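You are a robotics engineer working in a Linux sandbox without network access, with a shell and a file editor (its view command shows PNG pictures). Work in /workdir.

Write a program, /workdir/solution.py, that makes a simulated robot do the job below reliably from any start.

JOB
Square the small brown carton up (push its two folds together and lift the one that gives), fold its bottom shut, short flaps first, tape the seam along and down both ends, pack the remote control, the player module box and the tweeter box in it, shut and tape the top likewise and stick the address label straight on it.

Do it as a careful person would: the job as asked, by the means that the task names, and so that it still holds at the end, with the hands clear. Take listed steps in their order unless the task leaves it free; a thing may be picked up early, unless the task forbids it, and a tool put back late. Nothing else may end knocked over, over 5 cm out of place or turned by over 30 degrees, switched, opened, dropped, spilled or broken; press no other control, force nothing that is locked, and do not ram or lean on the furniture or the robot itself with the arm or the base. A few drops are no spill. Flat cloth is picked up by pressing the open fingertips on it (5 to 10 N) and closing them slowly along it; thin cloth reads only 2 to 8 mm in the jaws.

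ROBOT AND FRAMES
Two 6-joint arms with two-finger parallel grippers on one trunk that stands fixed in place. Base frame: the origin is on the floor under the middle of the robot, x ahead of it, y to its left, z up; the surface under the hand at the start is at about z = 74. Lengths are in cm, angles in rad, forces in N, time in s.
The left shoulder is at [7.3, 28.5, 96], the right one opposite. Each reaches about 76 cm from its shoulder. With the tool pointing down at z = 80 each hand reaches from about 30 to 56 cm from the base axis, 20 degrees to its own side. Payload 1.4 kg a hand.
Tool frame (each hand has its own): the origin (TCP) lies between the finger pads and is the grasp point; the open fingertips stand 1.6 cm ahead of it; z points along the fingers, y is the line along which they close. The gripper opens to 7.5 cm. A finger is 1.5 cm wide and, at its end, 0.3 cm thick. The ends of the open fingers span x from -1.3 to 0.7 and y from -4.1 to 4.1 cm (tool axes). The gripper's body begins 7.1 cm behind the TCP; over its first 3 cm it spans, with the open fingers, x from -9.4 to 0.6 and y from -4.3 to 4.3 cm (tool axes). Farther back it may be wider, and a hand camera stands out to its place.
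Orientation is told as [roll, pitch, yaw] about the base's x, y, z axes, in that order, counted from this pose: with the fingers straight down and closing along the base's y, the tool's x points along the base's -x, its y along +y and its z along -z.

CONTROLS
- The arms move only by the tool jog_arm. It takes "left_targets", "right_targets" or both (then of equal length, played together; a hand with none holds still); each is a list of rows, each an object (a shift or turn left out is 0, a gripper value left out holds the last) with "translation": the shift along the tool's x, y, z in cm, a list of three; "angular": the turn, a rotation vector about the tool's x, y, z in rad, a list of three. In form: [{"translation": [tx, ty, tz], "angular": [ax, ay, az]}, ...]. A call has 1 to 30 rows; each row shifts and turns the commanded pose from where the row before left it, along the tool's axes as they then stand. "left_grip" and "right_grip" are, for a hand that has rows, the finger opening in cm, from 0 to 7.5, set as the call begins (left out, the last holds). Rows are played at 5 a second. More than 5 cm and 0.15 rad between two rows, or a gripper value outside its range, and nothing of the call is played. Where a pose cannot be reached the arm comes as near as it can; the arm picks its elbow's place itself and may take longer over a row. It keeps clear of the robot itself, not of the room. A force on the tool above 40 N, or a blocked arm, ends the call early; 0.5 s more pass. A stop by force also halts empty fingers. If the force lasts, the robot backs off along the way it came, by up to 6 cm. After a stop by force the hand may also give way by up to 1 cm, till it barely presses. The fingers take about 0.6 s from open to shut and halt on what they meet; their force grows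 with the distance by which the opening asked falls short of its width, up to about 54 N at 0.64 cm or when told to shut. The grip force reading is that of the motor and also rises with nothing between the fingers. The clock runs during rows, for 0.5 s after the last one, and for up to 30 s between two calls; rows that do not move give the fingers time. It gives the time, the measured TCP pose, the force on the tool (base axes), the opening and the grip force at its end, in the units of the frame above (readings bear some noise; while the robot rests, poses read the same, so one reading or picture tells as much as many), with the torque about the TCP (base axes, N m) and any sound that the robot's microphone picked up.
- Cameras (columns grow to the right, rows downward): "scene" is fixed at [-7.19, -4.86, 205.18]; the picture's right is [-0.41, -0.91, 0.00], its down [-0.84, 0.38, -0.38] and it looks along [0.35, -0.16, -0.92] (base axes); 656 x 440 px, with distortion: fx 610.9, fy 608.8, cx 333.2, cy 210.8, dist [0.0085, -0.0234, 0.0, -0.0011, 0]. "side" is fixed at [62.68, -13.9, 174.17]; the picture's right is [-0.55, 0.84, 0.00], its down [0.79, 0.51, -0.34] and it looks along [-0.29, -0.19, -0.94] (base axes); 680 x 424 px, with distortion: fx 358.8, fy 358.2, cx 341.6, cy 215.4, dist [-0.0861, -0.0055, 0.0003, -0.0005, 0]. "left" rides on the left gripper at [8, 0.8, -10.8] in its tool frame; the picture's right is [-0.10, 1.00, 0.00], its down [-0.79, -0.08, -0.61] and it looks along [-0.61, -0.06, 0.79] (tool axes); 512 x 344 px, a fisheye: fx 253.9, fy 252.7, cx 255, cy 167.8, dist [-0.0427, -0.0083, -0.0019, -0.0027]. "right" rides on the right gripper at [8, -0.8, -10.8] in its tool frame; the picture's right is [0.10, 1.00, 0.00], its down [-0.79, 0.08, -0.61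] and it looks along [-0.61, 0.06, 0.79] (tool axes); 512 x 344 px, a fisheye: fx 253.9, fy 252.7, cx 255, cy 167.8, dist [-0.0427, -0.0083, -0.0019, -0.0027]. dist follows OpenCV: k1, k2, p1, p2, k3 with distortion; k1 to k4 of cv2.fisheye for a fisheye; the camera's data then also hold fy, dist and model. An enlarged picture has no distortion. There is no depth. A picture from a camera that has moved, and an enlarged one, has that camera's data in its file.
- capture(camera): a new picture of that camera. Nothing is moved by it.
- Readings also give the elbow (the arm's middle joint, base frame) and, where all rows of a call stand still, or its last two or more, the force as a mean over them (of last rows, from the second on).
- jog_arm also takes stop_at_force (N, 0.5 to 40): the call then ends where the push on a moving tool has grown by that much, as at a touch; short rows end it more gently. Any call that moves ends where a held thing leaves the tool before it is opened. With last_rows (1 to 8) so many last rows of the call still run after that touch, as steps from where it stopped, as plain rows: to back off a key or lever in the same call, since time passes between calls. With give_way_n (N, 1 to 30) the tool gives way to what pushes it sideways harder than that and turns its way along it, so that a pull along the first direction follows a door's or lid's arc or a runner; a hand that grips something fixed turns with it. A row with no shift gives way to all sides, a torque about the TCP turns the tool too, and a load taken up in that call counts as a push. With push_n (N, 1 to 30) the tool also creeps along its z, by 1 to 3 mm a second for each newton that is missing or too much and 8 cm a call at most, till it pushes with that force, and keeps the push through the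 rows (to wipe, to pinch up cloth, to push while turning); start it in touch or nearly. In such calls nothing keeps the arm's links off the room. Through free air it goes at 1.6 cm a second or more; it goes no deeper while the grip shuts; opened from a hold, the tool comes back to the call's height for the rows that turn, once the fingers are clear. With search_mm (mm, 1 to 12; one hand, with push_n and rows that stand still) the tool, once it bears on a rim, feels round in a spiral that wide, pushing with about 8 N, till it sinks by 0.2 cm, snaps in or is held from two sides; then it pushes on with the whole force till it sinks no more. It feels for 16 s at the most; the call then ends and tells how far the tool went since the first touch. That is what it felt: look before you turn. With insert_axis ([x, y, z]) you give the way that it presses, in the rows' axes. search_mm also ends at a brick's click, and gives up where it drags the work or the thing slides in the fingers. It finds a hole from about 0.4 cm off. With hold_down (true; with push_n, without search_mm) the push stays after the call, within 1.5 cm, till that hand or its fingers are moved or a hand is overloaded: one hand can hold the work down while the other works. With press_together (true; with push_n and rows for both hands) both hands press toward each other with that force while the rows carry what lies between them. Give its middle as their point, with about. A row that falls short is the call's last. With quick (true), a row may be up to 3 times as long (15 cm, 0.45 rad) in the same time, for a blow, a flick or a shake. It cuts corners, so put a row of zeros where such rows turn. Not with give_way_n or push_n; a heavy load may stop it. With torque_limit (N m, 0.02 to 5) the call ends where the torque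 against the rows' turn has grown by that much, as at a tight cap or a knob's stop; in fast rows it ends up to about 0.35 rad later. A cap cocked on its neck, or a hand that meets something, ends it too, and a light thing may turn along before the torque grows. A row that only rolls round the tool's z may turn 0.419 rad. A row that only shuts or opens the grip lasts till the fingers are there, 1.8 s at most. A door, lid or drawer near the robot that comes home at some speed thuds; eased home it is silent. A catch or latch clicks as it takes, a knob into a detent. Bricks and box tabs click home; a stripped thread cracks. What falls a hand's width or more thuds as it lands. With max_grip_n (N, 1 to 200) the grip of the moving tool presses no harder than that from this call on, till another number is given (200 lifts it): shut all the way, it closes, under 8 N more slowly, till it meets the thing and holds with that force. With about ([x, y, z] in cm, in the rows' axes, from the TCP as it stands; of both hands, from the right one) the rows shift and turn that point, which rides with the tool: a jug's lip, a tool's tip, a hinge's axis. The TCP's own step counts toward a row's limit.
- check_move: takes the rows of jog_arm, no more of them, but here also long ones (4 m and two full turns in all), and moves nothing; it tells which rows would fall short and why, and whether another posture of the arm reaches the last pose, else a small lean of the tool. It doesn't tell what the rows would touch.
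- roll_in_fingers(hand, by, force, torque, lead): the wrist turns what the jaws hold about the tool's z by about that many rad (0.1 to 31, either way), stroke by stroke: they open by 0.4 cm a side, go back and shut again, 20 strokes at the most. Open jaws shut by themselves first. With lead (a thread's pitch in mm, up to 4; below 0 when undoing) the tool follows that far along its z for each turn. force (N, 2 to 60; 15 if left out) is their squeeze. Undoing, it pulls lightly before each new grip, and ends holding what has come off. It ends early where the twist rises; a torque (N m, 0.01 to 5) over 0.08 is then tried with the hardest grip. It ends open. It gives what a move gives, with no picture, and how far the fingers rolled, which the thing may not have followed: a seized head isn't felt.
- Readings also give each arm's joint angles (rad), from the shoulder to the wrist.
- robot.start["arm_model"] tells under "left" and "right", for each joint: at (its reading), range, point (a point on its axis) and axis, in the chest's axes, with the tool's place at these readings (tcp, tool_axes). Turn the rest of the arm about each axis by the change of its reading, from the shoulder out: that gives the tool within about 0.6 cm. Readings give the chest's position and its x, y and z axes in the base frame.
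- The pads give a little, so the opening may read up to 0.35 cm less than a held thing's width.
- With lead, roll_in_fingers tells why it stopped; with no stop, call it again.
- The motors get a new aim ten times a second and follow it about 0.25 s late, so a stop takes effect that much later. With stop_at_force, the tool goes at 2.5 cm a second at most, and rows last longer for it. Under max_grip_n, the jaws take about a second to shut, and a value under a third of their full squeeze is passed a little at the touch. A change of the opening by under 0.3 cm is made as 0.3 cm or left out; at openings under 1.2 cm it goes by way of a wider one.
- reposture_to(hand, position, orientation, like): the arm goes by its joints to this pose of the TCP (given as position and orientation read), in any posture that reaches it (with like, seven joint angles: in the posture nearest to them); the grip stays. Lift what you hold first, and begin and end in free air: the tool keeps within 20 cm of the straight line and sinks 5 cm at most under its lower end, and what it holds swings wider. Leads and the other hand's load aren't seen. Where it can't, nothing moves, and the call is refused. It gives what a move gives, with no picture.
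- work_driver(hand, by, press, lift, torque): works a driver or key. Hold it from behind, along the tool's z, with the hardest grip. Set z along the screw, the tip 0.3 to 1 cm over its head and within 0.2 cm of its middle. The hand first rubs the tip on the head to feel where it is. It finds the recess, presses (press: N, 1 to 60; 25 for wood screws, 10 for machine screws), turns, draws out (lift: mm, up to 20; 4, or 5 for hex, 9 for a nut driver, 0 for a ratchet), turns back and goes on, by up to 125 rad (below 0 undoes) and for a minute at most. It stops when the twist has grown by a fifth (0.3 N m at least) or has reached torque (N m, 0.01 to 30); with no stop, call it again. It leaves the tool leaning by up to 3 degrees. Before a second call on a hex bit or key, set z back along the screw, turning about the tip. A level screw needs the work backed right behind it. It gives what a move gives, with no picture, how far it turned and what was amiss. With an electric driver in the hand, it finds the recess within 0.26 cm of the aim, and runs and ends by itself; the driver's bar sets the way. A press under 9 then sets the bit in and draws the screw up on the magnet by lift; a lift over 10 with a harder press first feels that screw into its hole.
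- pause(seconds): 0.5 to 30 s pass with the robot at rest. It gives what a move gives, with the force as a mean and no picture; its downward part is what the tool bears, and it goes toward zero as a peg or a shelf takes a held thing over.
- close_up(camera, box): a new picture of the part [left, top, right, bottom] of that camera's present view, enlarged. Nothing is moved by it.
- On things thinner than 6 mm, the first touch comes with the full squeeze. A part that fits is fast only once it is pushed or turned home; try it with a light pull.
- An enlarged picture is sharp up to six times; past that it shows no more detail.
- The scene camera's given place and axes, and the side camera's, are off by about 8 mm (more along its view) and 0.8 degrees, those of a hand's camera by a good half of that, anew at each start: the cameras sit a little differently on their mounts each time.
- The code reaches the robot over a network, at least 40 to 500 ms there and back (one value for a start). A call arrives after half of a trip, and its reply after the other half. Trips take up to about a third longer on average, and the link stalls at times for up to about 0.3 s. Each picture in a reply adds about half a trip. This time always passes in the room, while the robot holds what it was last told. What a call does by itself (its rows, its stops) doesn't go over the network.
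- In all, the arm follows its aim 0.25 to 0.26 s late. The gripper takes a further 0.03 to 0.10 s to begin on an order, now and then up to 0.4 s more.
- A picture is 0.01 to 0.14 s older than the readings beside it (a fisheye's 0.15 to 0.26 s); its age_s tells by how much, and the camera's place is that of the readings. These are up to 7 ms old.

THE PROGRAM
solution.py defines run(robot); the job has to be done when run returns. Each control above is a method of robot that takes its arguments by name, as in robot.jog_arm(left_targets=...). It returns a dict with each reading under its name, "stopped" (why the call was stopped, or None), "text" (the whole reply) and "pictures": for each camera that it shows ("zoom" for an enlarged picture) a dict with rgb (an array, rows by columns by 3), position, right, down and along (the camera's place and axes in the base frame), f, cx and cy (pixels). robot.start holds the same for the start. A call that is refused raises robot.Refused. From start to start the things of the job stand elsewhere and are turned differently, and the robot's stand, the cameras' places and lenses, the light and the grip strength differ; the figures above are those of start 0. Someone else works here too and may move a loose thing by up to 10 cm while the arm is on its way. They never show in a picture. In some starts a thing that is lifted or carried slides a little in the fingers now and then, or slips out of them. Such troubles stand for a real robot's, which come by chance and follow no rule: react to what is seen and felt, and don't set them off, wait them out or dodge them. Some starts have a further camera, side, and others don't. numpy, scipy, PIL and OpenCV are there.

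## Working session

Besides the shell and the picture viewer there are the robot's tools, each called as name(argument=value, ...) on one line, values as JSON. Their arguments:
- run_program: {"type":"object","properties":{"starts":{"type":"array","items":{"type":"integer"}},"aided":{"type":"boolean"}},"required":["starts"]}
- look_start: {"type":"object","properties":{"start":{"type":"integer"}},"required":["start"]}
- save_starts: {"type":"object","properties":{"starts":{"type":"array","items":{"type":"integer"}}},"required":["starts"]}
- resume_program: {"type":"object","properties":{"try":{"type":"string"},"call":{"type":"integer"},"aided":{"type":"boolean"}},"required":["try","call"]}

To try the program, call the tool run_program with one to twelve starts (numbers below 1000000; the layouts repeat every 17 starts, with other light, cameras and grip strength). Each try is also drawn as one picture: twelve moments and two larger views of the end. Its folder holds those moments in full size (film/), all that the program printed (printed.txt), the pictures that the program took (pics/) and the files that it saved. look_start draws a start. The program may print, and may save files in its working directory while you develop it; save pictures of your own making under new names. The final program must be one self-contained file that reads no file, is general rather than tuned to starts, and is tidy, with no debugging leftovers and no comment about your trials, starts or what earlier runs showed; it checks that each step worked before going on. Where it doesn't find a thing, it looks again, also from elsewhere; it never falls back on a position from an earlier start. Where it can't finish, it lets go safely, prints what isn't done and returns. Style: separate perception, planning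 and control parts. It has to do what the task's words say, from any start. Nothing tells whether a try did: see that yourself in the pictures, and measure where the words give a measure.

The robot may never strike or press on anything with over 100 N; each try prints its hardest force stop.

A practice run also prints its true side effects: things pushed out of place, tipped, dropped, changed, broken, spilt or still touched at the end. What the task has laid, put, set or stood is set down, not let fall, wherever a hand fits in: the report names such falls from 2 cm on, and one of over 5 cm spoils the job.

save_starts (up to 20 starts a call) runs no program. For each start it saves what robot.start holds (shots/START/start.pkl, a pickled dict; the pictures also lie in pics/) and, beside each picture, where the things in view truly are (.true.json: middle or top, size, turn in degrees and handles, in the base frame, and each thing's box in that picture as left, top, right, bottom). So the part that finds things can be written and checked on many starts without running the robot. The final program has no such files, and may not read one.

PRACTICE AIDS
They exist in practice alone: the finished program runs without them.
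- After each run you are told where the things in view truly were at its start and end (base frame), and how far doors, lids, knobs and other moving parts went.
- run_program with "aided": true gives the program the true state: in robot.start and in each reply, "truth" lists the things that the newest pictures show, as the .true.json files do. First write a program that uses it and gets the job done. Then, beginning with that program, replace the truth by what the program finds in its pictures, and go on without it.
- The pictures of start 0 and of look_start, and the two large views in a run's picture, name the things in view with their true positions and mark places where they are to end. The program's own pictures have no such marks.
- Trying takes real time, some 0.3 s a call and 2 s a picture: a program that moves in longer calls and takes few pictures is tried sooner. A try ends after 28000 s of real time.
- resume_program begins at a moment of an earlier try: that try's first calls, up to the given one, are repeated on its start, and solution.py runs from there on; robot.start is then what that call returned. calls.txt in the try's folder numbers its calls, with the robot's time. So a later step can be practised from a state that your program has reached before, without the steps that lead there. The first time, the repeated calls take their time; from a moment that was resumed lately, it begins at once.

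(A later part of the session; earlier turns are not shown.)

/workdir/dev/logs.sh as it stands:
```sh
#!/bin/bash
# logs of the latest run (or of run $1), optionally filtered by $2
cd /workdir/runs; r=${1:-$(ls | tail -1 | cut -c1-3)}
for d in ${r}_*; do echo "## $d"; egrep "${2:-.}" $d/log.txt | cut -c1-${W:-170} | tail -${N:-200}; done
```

resume_program(try="060_start13", call=314, aided=true)

```text
start 13: the program ran to its end; ended at 944 s after 442 calls; force stops 0; side effects: pk carton right is still touched; pk carton right top is still touched; pk gun is still touched; pk carton front top is still touched; pk tweeter is still touched; picture: runs/062_start13/film.png
truly, at the start (base frame, cm): remote control middle [49.3, -3.3, 74.9], turned 35.0 degrees; small brown carton inside top [38.9, -20.3, 81.3], turned -116.0 degrees; player module box middle [54.9, 6.9, 75.4], turned 176.0 degrees; tweeter box middle [67.2, 10.1, 75.8], turned -76.0 degrees; address label middle [70.3, -0.8, 81.5], turned -118.0 degrees; small brown carton back bottom flap middle [29.1, -31.1, 75.1], turned to 0.0 degrees (shut 90.0, open 0.0); small brown carton back wall middle [36.6, -34.7, 75.1], turned to 178.0 degrees (shut 90.0, open 0.0); small brown carton front bottom flap middle [35.2, -18.5, 74.2], turned to 0.0 degrees (shut 90.0, open 0.0); small brown carton left bottom flap middle [36.8, -15.9, 74.8], turned to 0.0 degrees (shut 90.0, open 0.0); small brown carton left wall middle [44.0, -19.4, 74.8], turned to 2.0 degrees (shut 90.0, open 0.0); small brown carton back top flap middle [44.2, -38.4, 75.1], turned to 0.0 degrees (shut 90.0, open 0.0); small brown carton front top flap middle [50.3, -25.8, 74.2], turned to 0.0 degrees (shut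 90.0, open 0.0); small brown carton left top flap middle [51.2, -22.9, 74.8], turned to 0.0 degrees (shut 90.0, open 0.0); red tape gun middle [17.7, -51.4, 76.9], turned -17.0 degrees; carton leaflet middle [52.1, -55.2, 87.3], turned -125.0 degrees
truly, at the end (base frame, cm): small brown carton middle [31.6, -21.7, 83.1], turned 94.0 degrees; remote control middle [39.2, -19.6, 78.4], turned -178.0 degrees; small brown carton inside top [39.0, -23.3, 79.5], turned 94.0 degrees; player module box middle [42.8, -17.6, 79.2], turned -87.0 degrees; tweeter box middle [35.0, -20.8, 80.9], turned -85.0 degrees; address label middle [70.3, -0.8, 81.5], turned -118.0 degrees; small brown carton right wall middle [38.2, -12.3, 78.1], turned to 89.3 degrees (shut 90.0, open 0.0); small brown carton right bottom flap middle [38.6, -17.6, 76.0], turned to 89.9 degrees (shut 90.0, open 0.0); red tape gun middle [36.8, -36.6, 92.0], turned -156.0 degrees; small brown carton right top flap middle [37.8, -8.4, 85.0], turned to 0.4 degrees (shut 90.0, open 0.0); small brown carton left wall middle [39.4, -30.0, 88.2], turned to 89.3 degrees (shut 90.0, open 0.0); small brown carton front bottom flap middle [35.4, -23.8, 79.0], turned to 89.9 degrees (shut 90.0, open 0.0); small brown carton left top flap middle [39.0, -24.4, 93.1], turned to 42.4 degrees (shut 90.0, open 0.0); small brown carton back bottom flap middle [42.6, -23.1, 78.9], turned to 90.3 degrees (shut 90.0, open 0.0); small brown carton back wall middle [45.9, -20.5, 83.1], turned to 90.7 degrees (shut 90.0, open 0.0); small brown carton front top flap middle [31.2, -17.6, 90.4], turned to -1.4 degrees (shut 90.0, open 0.0)
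truly, parts that move: small brown carton back bottom flap turns from 90 (shut) to 0 (open) degrees: 0 at the start, 0 to 90.4 on the way, 90.3 at the end; small brown carton back wall turns from 90 (shut) to 0 (open) degrees: 178 at the start, 90.6 to 178 on the way, 90.7 at the end; small brown carton front bottom flap turns from 90 (shut) to 0 (open) degrees: 0 at the start, 0 to 90.3 on the way, 89.9 at the end; small brown carton left bottom flap turns from 90 (shut) to 0 (open) degrees: 0 at the start, 0 to 90 on the way, 89.9 at the end; small brown carton left wall turns from 90 (shut) to 0 (open) degrees: 2 at the start, 2 to 89.4 on the way, 89.3 at the end; small brown carton back top flap turns from 90 (shut) to 0 (open) degrees: 0 at the start, -11.8 to 4.4 on the way, 1 at the end; small brown carton front top flap turns from 90 (shut) to 0 (open) degrees: 0 at the start, -1.7 to 3.4 on the way, -1.4 at the end; small brown carton left top flap turns from 90 (shut) to 0 (open) degrees: 0 at the start, 0 to 86.5 on the way, 42.4 at the end
```

```bash
cd /workdir; dev/logs.sh
```

```text
## 062_start13
314 == seal2 t=420 cpu=0
338 width 2.18 54.00
349 TEXT heard: rip
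350 TEXT heard: snap, rip, rip
352 TEXT heard: rip, rip
353 TEXT heard: snap
360 done Kb90 Fb90 Lb90 Rb90
360 == down t=501 cpu=5
367 pinch [39.8 -18.4 12] y88 r90 Kb90 Fb90 Lb90 Rb90 l [-0.1 0.1 0.1] r [0.2 0.1 0.2]
368 [36.1 -18 10.7] y87 r-24 Kb90 Fb90 Lb90 Rb90 l [-0.2 0.2 0] r [0.2 -0 0.1]
369 [39.5 -17.9 10.4] y86 r-13 Kb90 Fb90 Lb90 Rb90 l [-0.2 0.1 0] r [0 -0 -0.1]
370 swing [41 -17.9 11] y86 r-19 Kb90 Fb90 Lb90 Rb90 l [-0.2 -0.1 0.1] r [-0.1 -0 0.2]
371 lower [41.4 -17.8 7.4] y86 r0 Kb90 Fb90 Lb90 Rb90 l [-0.3 0 -1] r [-0.2 -0.2 -0.2]
372 leave [41.4 -17.9 7.4] y86 r0 Kb90 Fb90 Lb90 Rb90 l [-0.2 0.1 -0.5] r [0.1 -0 0.2]
376 done [41.4 -17.9 7.4] y86 r0 Kb90 Fb90 Lb90 Rb90
376 == up2 t=523 cpu=6
384 width 0.31 22.00
392 done [39.8 -17.7 5] y84 r-90 Kb90 Fb90 Lb90
392 == pack1 t=552 cpu=8
396 siding remo r [66 -24] [39 -36] 0s
401 see remot [-2.4 -0.7 -0.5]
416 width 4.78 0.00
419 held remo [-0.1 0.2] 0.00 [0.8 -0.1 -0.5]
439 width 5.23 0.00
459 width 4.94 0.10
474 done [41.7 -22.6 5] y82 r-90 Kb90 Fb90 Lb90 Lt34 Rb90
474 == pack2 t=629 cpu=13
478 siding play l [55 7] [45 2] 0s
489 width 4.80 0.10
510 width 4.51 0.20
527 done [42.2 -26.2 5] y82 r-90 Kb90 Fb90 Lb90 Lt45 Rb90
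527 == pack3 t=696 cpu=17
552 siding twee l [67 10] [39 2] 0s
566 width 5.57 9.70
567 TEXT stopped in row 5 (left hand): the held thing left the tool; the commanded pose is now the measured one
567 TROUBLE a move was stopped (stopped in row 5 (left hand): the held thing left pack:2514 set_aside:2245 pick_up:2219 play:2042 move:1883 _play:1973
582 siding twee l [64 10] [39 2] 0s
596 width 6.00 0.10
623 width 6.00 0.10
641 done [38.3 -18.2 5] y85 r-90 Kb90 Fb90 Lt45 Rb90 Rt-19
641 == seal3 t=795 cpu=25
645 judge 0.51 0.50 0.54 0.46 0.35 0.36 [0.1 0 0.4]
676 width 0.07 0.10
724 fit leriscsi 0.30 [-0.5 0.1 -1.5] sh91 [44 84 90 84]
724 fit leriscsi 0.01 [18.6 27 -8.8] sh91 [38 84 90 84]
744 width 2.18 54.50
751 fit lescsi 0.10 [0.2 -6 0.4] sh90 [90 90 90 90]
751 fit lescsi 0.17 [0.1 -1.1 -0.1] sh91 [90 90 90 90]
756 FAIL RuntimeError dev abort persist:2579 seal:2499 lay_strip:2482 play:2042
756 == fail t=944 cpu=33
```

```bash
cd /workdir; ls; wc -l src/*.py; cat solution.py
```

```text
dev
pics
runs
shots
solution.py
src
start0
tmp
   164 src/a_geometry.py
   285 src/b_models.py
   155 src/c1_pictures.py
    98 src/c2_search.py
   192 src/c3_fit.py
    65 src/c4_eyes.py
   116 src/c5_things.py
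   169 src/d1_planning.py
   414 src/d2_plans.py
   135 src/d3_places.py
   180 src/e_control.py
   181 src/f_work.py
    34 src/g1_survey.py
    77 src/g2_things.py
   125 src/g3_carton.py
   109 src/g4_tape.py
    41 src/g5_pack.py
    55 src/h_run.py
  2595 total
import sys; sys.path.insert(0,'/workdir/dev')
from harness import *
G.show=('down','width'); G.abort=True; G.split=('down.swing',); G.snap=('pack1.lower','pack3.lower','pack3.leave','label.peel','label.lay','label.press','label.leave'); G.patience=5
def run(robot): go(robot,steps('seal2'),frm=('060_start13','hold'))
```

```bash
cd /workdir; cat src/b_models.py src/f_work.py
```

```text
# =============================================================================
# Model of the robot
# =============================================================================

LEFT, RIGHT = HANDS = 'left', 'right'
SIDE = {LEFT: -1, RIGHT: 1}
OTHER = {LEFT: RIGHT, RIGHT: LEFT}
SHOULDER = {LEFT: vec(6, 30, 96), RIGHT: vec(6, -30, 96)}
TABLE_Z = 74.

# The joints: swing, shoulder, elbow, wrist pitch, wrist yaw, roll.
JOINT_LOW = np.array([-2.583, -1.536, .035, -1.536, -1.536, -2.059])
JOINT_HIGH = np.array([2.583, 2.059, 3.054, 1.536, 1.536, 2.059])
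CM_PER_RAD = 12.
JOINT_AXES = np.array([Z, Y, Y, Y, X, Z])
JOINT_STIFFNESS = np.array([8000., 8000, 8000, 1000, 1000, 1000])
# The links bend too, unseen by the motors, by this share of what the joints give.
FLEX = .18
HAND_WEIGHT, HAND_BALANCE = 6.5, vec(-3, 0, -9)
LINKS = at([[0, 0, 0], [2, 0, 0], [0, 0, 26.4], [-6, 0, 24.5], [0, 0, 7.4], [0, 0, 3.55], [4.4, 0, 13.08]])

WIDE_OPEN = 7.5
TIP = vec(-.3, 0, 1.6)
TIP_HALF = vec(.8, .3, 0)

# Balls (x, y, z, radius) that cover the arm, each in the frame of its link.
FINGER_BALLS = np.array([[-.3, .2, 1.1, .6], [-.8, .4, -.5, 1], [-.3, .6, -2.4, 1], [-2.6, .6, -2.3, 1.1],
                         [-.5, 1.2, -4.9, 1.3], [-3, 1.2, -4.7, 1.4], [-5.6, 1.2, -5.4, 1.4], [-8.1, 1.2, -6.3, 1.3]])
GRIPPER_BALLS = np.array([[x, y, -8, 1.7] for x in (-7.7, -4.4, -1) for y in (-2.9, 0, 2.9)]
                         + [[-4.4, 0, -11.8, 3.2], [-7.8, 0, -11, 1.9], [-4.4, 0, -16.6, 3.5],
                            [2, 0, -12.4, .9], [5, 0, -12.4, .9], [8.4, 0, -12, 1.9]])
LINK_BALLS = {4: np.array([[-4.5, 0, 0, 3.4]]),
              3: np.array([[0, 0, 0, 5.]]),
              2: np.array([[-6, 0, z, 3.7] for z in (18, 13, 8, 3)] + [[-2, 0, 0, 6.5]]),
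              1: np.array([[0, 0, z, 4.] for z in (19, 13, 7)])}
HAND_BALLS = 2 * len(FINGER_BALLS) + len(GRIPPER_BALLS) + 2
UPPER_ARM = slice(HAND_BALLS + 5, HAND_BALLS + 8)

TRUNK = Boxes(at([[4.1, 0, 82.5], [6, 30, 92.5], [6, -30, 92.5], [-6, 0, 125]]),
              [[24.4, 86.8, 6.4], [10, 9, 15], [10, 9, 15], [9, 10, 80]])
TABLE = Boxes(shift(40, 0, TABLE_Z - 10), [300, 300, 20])


def bearing(hand, point):
    """The direction of a point from a shoulder."""
    return np.arctan2(*(point - SHOULDER[hand])[1::-1])


def link_poses(hand, joints):
    """The poses of the six links and of the tool."""
    poses = [at(SHOULDER[hand])]
    for index, axis in enumerate(JOINT_AXES):
        poses.append(poses[-1] @ LINKS[index] @ turn(axis, joints[..., index]))
    return poses[1:] + [poses[-1] @ LINKS[6]]


def tool_pose(hand, joints):
    return link_poses(hand, joints)[6]


def solve_joints(hand, pose):
    """The joint angles for a tool pose, and how far it is within the arm's span."""
    upper, fore, crook = 26.4, np.hypot(6, 24.5), np.arctan2(6, 24.5)
    wrist = apply(pose, vec(-4.4, 0, -16.63)) - SHOULDER[hand]
    swing = np.arctan2(wrist[..., 1], wrist[..., 0])
    axes = turn(Z, -swing) @ pose
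    pitch = wrap(np.arctan2(axes[..., 0, 2], axes[..., 2, 2]) - 2.35) + 2.35
    out = norm(wrist[..., :2]) - 2 - 7.4 * np.sin(pitch)
    rise = wrist[..., 2] - 7.4 * np.cos(pitch)
    length = np.hypot(out, rise)
    bend = np.arccos(np.clip((length ** 2 - upper ** 2 - fore ** 2) / (2 * upper * fore), -1, 1))
    shoulder = np.arctan2(out, rise) - np.arctan2(fore * np.sin(bend), upper + fore * np.cos(bend))
    joints = np.stack([swing, shoulder, bend + crook, pitch - shoulder - bend - crook,
                       -np.arcsin(np.clip(axes[..., 1, 2], -1, 1)), np.arctan2(axes[..., 1, 0], axes[..., 1, 1])], -1)
    return joints, np.minimum(upper + fore - length, norm(wrist[..., :2]) - 6)


def wrench_at(pose, point, force):
    """The force and the torque (N cm) about the TCP for a force at a point of the tool."""
    torque = np.cross(rotate(pose, point), force)
    return np.concatenate([np.broadcast_to(force, torque.shape), torque], -1)


def deflection(hand, joints, wrench):
    """How far the joints give when the tool exerts a wrench."""
    poses = np.stack(link_poses(hand, joints), -3)
    force, torque = wrench[..., None, :3], wrench[..., None, 3:]
    moments = np.cross(origin(poses[..., 6:, :, :]) - origin(poses[..., :6, :, :]), force) + torque
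    return (rotate(poses[..., :6, :, :], JOINT_AXES) * moments).sum(-1) / JOINT_STIFFNESS


def place_balls(pose, balls):
    centres = balls[..., :3] @ np.swapaxes(pose[..., :3, :3], -1, -2) + origin(pose)[..., None, :]
    return np.concatenate([centres, np.broadcast_to(balls[..., 3:], centres.shape[:-1] + (1,))], -1)


class Arm:
    """An arm as it truly is. Joint angles are those that its motors read.

    Its errors are six joint offsets, its sag, and the shift and tilt of its foot.
    """
    # The readings are zeroed so that, in this posture, the joint offsets do not displace the TCP.
    ZEROED = np.array([0, .3, 1.9, np.pi - 2.2, 0, 0])

    def __init__(self, hand, errors):
        self.hand, self.errors = hand, errors
        read, true = origin(tool_pose(hand, np.array([self.ZEROED, self.ZEROED + self._offsets(self.ZEROED)])))
        self.foot = at(read) @ twist(np.r_[errors[7:12], 0]) @ at(-true)

    def _offsets(self, joints):
        weight = wrench_at(tool_pose(self.hand, joints), HAND_BALANCE, -HAND_WEIGHT * Z)
        return self.errors[:6] + (1 + self.errors[6]) * FLEX * deflection(self.hand, joints, weight)

    def pose(self, joints):
        return self.foot @ tool_pose(self.hand, joints + self._offsets(joints))

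    def solve(self, pose):
        """The joint angles for a tool pose, and the least room to a limit (negative: out of reach)."""
        joints, room = solve_joints(self.hand, inverse(self.foot) @ pose)
        joints = joints - self._offsets(joints)
        return joints, np.minimum(room, CM_PER_RAD * np.minimum(joints - JOINT_LOW, JOINT_HIGH - joints).min(-1))

    def balls(self, joints, opening, load=None):
        """Balls that cover the arm, from the fingertips to the upper arm, and then those of its load."""
        poses = link_poses(self.hand, joints + self._offsets(joints))
        finger = FINGER_BALLS + [0, opening / 2, 0, 0]
        fingers = np.stack([finger, finger * [1, -1, 1, 1]], 1).reshape(-1, 4)
        parts = [(6, fingers), (6, GRIPPER_BALLS), *LINK_BALLS.items()] + ([] if load is None else [(6, load)])
        return np.concatenate([place_balls(self.foot @ poses[link], balls) for link, balls in parts], -2)


def ball_gaps(some, others):
    """For each of some balls, the distance to the nearest of the others."""
    a, b = np.float32(some[..., :3] - vec(30, 0, 90)), np.float32(others[..., :3] - vec(30, 0, 90))
    square = (a * a).sum(-1)[..., None] + (b * b).sum(-1)[..., None, :] - 2 * a @ np.swapaxes(b, -1, -2)
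    return (np.sqrt(np.abs(square)) - np.float32(others[..., None, :, 3])).min(-1) - some[..., 3]


def posture(yaw=0., tilt=0., lean=0.):
    """Fingers down with the gripper's body toward yaw, then tilted that way and leant to its left."""
    return turn(Z, yaw) @ turn(Y, -np.asarray(tilt)) @ turn(X, lean) @ turn(Y, np.pi)


def tip_at(point, postures, tool_point=TIP):
    """Tool poses that put a point of the tool on a point."""
    return at(point) @ postures @ at(-tool_point)


def touch(point, normal, postures, tool_point=TIP):
    """Tool poses in which a fingertip just touches a surface with this outward normal."""
    lead = np.abs(rotate(inverse(postures), normal)) @ TIP_HALF
    return tip_at(point + lead[..., None] * normal, postures, tool_point)


# =============================================================================
# Models of the things
# =============================================================================

LENGTH, WIDTH, FLAP, CARD = 20., 14., 7., .36
LONG_HINGE, SHORT_HINGE = 4.82, 4.44
LID = LONG_HINGE + CARD / 2
NEAR, RIGHT_END, FAR, LEFT_END = range(4)
END = {LEFT: LEFT_END, RIGHT: RIGHT_END}
FLAT = .035


@dataclass(frozen=True)
class Carton:
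    """A tube of four walls with four flaps at either mouth.

    Its x runs to the right end wall. Upright, its first four flaps are the upper
    ones; lying, they are the near ones. A flap's angle is 0 in line with its wall.
    """
    x: float
    y: float
    yaw: float
    upright: bool = False
    shear: float = QUARTER
    flaps: tuple = (0.,) * 8

    @property
    def height(self):
        """The height of the tube's middle above the table."""
        if self.upright:
            return max(LID, LONG_HINGE + FLAP * np.cos(min(self.flaps[4::2])))
        return CARD + WIDTH / 2 * np.sin(self.shear)

    @property
    def foot(self):
        return shift(self.x, self.y, TABLE_Z) @ turn(Z, self.yaw)

    @property
    def middle(self):
        return self.foot @ shift(z=self.height)

    @property
    def top(self):
        return self.middle @ shift(z=LID)

    def walls(self):
        """The middles of the walls: x along the wall, y inward, z toward the first mouth."""
        along, across = X * LENGTH / 2, rotate(turn(Z, self.shear), X * WIDTH / 2)
        tube = self.middle @ turn(X, 0 if self.upright else QUARTER)
        return (tube @ at([-across, along, across, -along]) @ turn(Z, [0, self.shear, np.pi, np.pi + self.shear])
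                @ shift(y=-CARD / 2))

    def hinges(self):
        """The middles of the eight hinges: y inward, z along the unfolded flap."""
        walls, up = self.walls(), shift(z=[LONG_HINGE, SHORT_HINGE] * 2)
        return np.concatenate([walls @ up, walls @ turn(Y, np.pi) @ up])

    def boxes(self):
        flaps = self.hinges() @ turn(X, -np.array(self.flaps)) @ shift(z=FLAP / 2)
        return Boxes(np.concatenate([self.walls(), flaps]),
                     [[LENGTH, CARD, 2 * LONG_HINGE], [WIDTH, CARD, 2 * SHORT_HINGE]] * 2
                     + [[LENGTH - .3, CARD, FLAP], [WIDTH - .5, CARD, FLAP]] * 4)

    def placed(self, foot):
        return replace(self, x=foot[0, 3], y=foot[1, 3], yaw=heading(foot))

    def rolled(self):
        """The carton after a quarter turn that brings its near side up."""
        order = (6, 5, 4, 7, 2, 1, 0, 3) if self.upright else range(8)
        return replace(self, upright=not self.upright, flaps=tuple(self.flaps[index] for index in order))

    def folded(self, angles):
        """The same carton with some flaps at other angles."""
        return replace(self, flaps=tuple(angles.get(index, angle) for index, angle in enumerate(self.flaps)))


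# The tape gun's x runs from its handle to its roller, its z out of the red hub.
GUN, GUN_LYING = 'tape gun', shift(z=2.9)
ROLLER, ROLLER_RADIUS = vec(14.15, -5.05), 1.2
HUB, HUB_RADIUS = vec(3.7, .82, 2.25), 3.55
HANDLE_Y, HANDLE_WIDTH = -1.95, 2.2
GUN_WEIGHT, GUN_BALANCE = 4.3, vec(1.5, -.3)
GUN_BALLS = np.array([[*ROLLER[:2], z, 1.3] for z in (-1.8, 0, 1.8)] + [[11, -2.8, 0, 2.]]
                     + [[HUB[0] + 2.7 * np.cos(a), HUB[1] + 2.7 * np.sin(a), 0, 3.] for a in np.arange(8) * np.pi / 4]
                     + [[x, HANDLE_Y, 0, 1.7] for x in (-14, -11.5, -9, -6.5, -4)])

# The things to pack: their sizes, with the jaws closing along y, and their colours.
GOODS = {'remote control': (vec(12.5, 4.2, 1.9), 'grey'),
         'player module box': (vec(10.5, 4.2, 2.8), 'green'),
         'tweeter box': (vec(5.6, 5.2, 3.6), 'blue')}


def symmetries(name):
    """The turns after which a thing can be held just as well."""
    length, width, _ = GOODS[name][0]
    return np.arange(0, 4, 1 if length < width + 1 else 2) * QUARTER


# The label's x runs from its free end onto the feeder.
LABEL, LABEL_Z = vec(10, 6.2, .04), 7.5
FEEDER, FEEDER_AHEAD = vec(11.8, 12, 7.45), 3.25

# The leaflet leans back, toward its y, from its lower edge.
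LEAFLET, LEAFLET_LEAN = vec(42, .4, 29), .43


def standing(foot, size):
    """A box that stands on a pose."""
    return Boxes(foot @ shift(z=size[2] / 2), size)


def on_table(x, y, yaw):
    return shift(x, y, TABLE_Z) @ turn(Z, yaw)


def planar(pose):
    return pose[0, 3], pose[1, 3], heading(pose)


def bulk(name, foot):
    """The room that a thing takes up on the table."""
    if name == 'leaflet':
        sides = foot @ shift(y=[0, 19.3]) @ turn(X, [-LEAFLET_LEAN, .27])
        return Boxes(sides @ shift(z=LEAFLET[2] / 2), [LEAFLET + 2] * 2)
    if name == 'label':
        return standing(foot @ shift(FEEDER_AHEAD), FEEDER) + standing(foot @ shift(z=LABEL_Z), LABEL)
    if name == GUN:
        return standing(foot @ shift(6.6), vec(17.5, 12.5, 5.8)) + standing(foot @ shift(-8, HANDLE_Y), vec(15, 2.4, 4.5))
    return standing(foot, GOODS[name][0])


# =============================================================================
# The job: seeing, planning and moving put together
# =============================================================================

class Work:
    def __init__(self, robot):
        self.calibration = Calibration()
        self.arms = Arms(robot, self.calibration)
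        self.eyes = Eyes(robot, self.arms, self.calibration)
        self.world = World()
        self.spot = self.gun_home = None

    def choose(self, ways, *without):
        """The numbers of the best ways, and their room. A single hand also keeps clear of the other one."""
        others = None if len(ways) == 2 else self.arms.balls(OTHER[next(iter(ways))])
        return choose(self.calibration, ways, self.world.obstacles(*without), others)

    def room(self, ways, *without):
        return choose(self.calibration, ways, self.world.obstacles(*without))[1]

    def plan(self, ways):
        """The stages of the best ways to work on the carton."""
        return chosen(ways, self.choose(ways, 'carton')[0])

    def approach(self, name, *plans, busy=False):
        """Take the hands to where the first good plan for a thing begins, and see that the thing is still there.

        Returns the plan's stages. A hand that has no part in it makes way, unless it is busy.
        """
        def made(plan):
            return plan(self.world.carton if name == 'carton' else self.world.places[name])

        for _ in range(3):
            rated = []
            for plan in plans:
                ways = made(plan)
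                rated.append((*(self.choose(ways, name) if busy else choose(self.calibration, ways, self.world.obstacles(name))), plan))
                if rated[-1][1] > 1:
                    break
            numbers, room, plan = max(rated, key=lambda rating: rating[1])
            if room < -1.5:
                raise Trouble(f'the hands have no room at the {name}')
            ways, before = made(plan), self.world.place(name)
            self.go_to(ways, numbers, busy)
            self.look(name, stay=busy)
            apart, turned = distance(before, self.world.place(name))
            if apart < 2.5 and turned < .25:
                stages = chosen(made(plan), numbers)
                if apart + 10 * turned > .7:
                    self.arms.move(stages['ready'])
                return stages
        raise Trouble(f'the {name} does not stay in its place')

    def go_to(self, ways, numbers, busy=False):
        """Take the hands to the first poses of these ways."""
        goals = {hand: ways[hand].poses[number, 0] for hand, number in numbers.items()}
        if len(ways) == 1 and not busy:
            (hand, number), = numbers.items()
            arm = self.calibration.arm(hand)
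            needed = arm.balls(arm.solve(ways[hand].poses[number])[0], WIDE_OPEN).reshape(-1, 4)
            if ball_gaps(self.arms.balls(OTHER[hand]), needed).min() < 7:
                goals[OTHER[hand]] = self.view(OTHER[hand], origin(goals[hand]), 38, others=needed + [0, 0, 0, 5])
        self.travel(goals, {hand: ways[hand].opening for hand in ways if hand not in self.arms.loads})

    def play(self, stages, **paces):
        for name, pace in paces.items():
            self.arms.move(stages[name], pace)

    def release(self, hand, place, opening):
        """Open the jaws, and note where their load is left; with no place, it now belongs to the carton."""
        name = self.arms.loads.pop(hand).name
        self.world.held.discard(name)
        self.world.places[name] = place
        if place is None:
            del self.world.places[name]
        self.arms.aims[hand] = Aim(self.arms.aims[hand].pose)
        self.arms.grip({hand: opening})

    def regard(self, hand):
        """See how its load now lies in a hand."""
        load = self.arms.loads[hand]
        load.pose = fit_held(load.name, load.pose, *self.eyes.take(hand), self.calibration)
        return load

    def travel(self, goals, grips=None, without=()):
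        """Take the hands through free air to poses, together if they can."""
        arms, obstacles = self.arms, self.world.obstacles(*without)
        openings = {hand: max(arms.opening(hand), (grips or {}).get(hand, 0)) for hand in HANDS}

        def balls(hand, joints):
            return self.calibration.arm(hand).balls(joints, openings[hand], arms.load_balls(hand))

        for order in permutations(goals):
            routes = {}
            for hand in order:
                arm, other = self.calibration.arm(hand), OTHER[hand]
                others = balls(other, routes[other][-1] if other in routes else arms.joints(other))
                goal = np.clip(arm.solve(goals[hand])[0], JOINT_LOW, JOINT_HIGH)
                routes[hand] = route(arm, arms.joints(hand), goal, openings[hand], arms.load_balls(hand), obstacles, others)
                if routes[hand] is None:
                    break
            else:
                break
        else:
            raise Trouble('there is no clear way for the hands')
        together = in_step(routes)
        turns = [{hand: way[1:]} for hand, way in routes.items()]
        if len(routes) == 2:
            swept = [balls(hand, np.linspace(way[:-1], way[1:], 20)) for hand, way in together.items()]
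            gaps = ball_gaps(*swept).min(-1)
            if gaps.min() > min(3, gaps[0, 0] - .3, gaps[-1, -1] - .3):
                turns = [{hand: way[1:] for hand, way in together.items()}]
        for ways in turns:
            arms.follow(ways, .55 if arms.loads.keys() & ways else 1., {hand: opening for hand, opening in (grips or {}).items() if hand in ways})

    def view(self, hand, target, far, liking=lambda joints: 0, others=None):
        """A pose from which the hand's camera sees a point, clear of other balls or else of the other arm."""
        poses = viewing(target, far * span(.9, 1.2, .15), span(.6, 1.5, .15), bearing(hand, target) + span(-1.4, 1.4, .35),
                        span(-1, 1, .5))
        joints = self.calibration.arm(hand).solve(poses)[0]
        eyes, screens = apply(poses, Calibration.LENS), self.world.obstacles('carton') + TRUNK
        hidden = np.mean([screens.hide(target + vec(aside, 0, 8), eyes) for aside in (-5, 0, 5)], 0)
        ways = Ways(WIDE_OPEN, liking(joints) - stride(joints, self.arms.joints(hand)) / 80 - 6 * hidden,
                    load=self.arms.load_balls(hand), slack=np.full(HAND_BALLS, -2.), look=[poses])
        others = self.arms.balls(OTHER[hand]) if others is None else others
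        return poses[choose(self.calibration, {hand: ways}, self.world.obstacles(), others)[0][hand]]

    def look_around(self, targets=None, far=38):
        """Pictures from all cameras, with those of the hands on a point each, by default on either side of the table."""
        targets = targets or {LEFT: apply(self.world.table, vec(20, 22)), RIGHT: apply(self.world.table, vec(88, 22))}
        left, arm = self.view(LEFT, targets[LEFT], far, others=np.array([[30, -50, 105, 22.]])), self.calibration.arm(LEFT)
        right = self.view(RIGHT, targets[RIGHT], far, others=arm.balls(arm.solve(left)[0], WIDE_OPEN))
        self.travel({LEFT: left, RIGHT: right})
        return self.eyes.take(*HANDS, *self.eyes.fixed)

    def watch(self, name):
        middle = origin(self.world.carton.middle if name == 'carton' else self.world.places[name])
        return self.eyes.watch(middle, 25 if name == 'carton' else 20)

    def sight(self, name, pictures, first=False):
        """Find a thing in pictures: where it was or, failing that, anywhere on the table."""
        if not first and recognise(self.world, name, self.world.place(name), pictures, self.calibration):
            return True
        guess = search(self.world, name, pictures)
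        return guess is not None and recognise(self.world, name, guess, pictures, self.calibration, 2)

    def glance(self, name):
        return self.sight(name, self.watch(name))

    def look(self, name, stay=False):
        """See where a thing is now. Unless the hands have to stay, they look from elsewhere if need be."""
        if not self.glance(name) and not stay:
            self.seek(name, self.eyes.take(*self.eyes.fixed))

    def seek(self, name, pictures, first=False):
        """Find a thing in these pictures or in further ones from other places."""
        if self.sight(name, pictures, first):
            return
        tries = [] if first else [dict.fromkeys(HANDS, origin(self.world.place(name)))]
        tries += [{hand: apply(self.world.table, vec(52 + SIDE[hand] * aside, deep)) for hand in HANDS}
                  for aside, deep in ((25, 30), (10, 18), (40, 12))]
        if not any(self.sight(name, self.look_around(targets, 32), first) for targets in tries):
            raise Trouble(f'the {name} is nowhere to be seen')

    def judge(self, *outcomes):
        """See which of these states the carton is in, and return its number."""
        world, target = self.world, origin(outcomes[0].middle)
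        world.carton, pictures = outcomes[0], self.eyes.watch(target, 25)
        for attempt, doubt in enumerate((1.5, 3, 3, 3)):
            if attempt == 2:
                pictures = self.look_around(dict.fromkeys(HANDS, target))
            if attempt == 3 and (guess := search(world, 'carton', pictures)) is not None:
                outcomes = [outcome.placed(at(origin(guess)) @ attitude(outcome.foot)) for outcome in outcomes]
            cartons, estimates = zip(*(fit_carton(world, outcome, pictures, self.calibration, doubt) for outcome in outcomes))
            best = int(np.argmax([estimate.support for estimate in estimates]))
            if estimates[best].support > .45 - .02 * attempt:
                world.carton = cartons[best]
                return best
        raise Trouble('the carton is not as expected')
```

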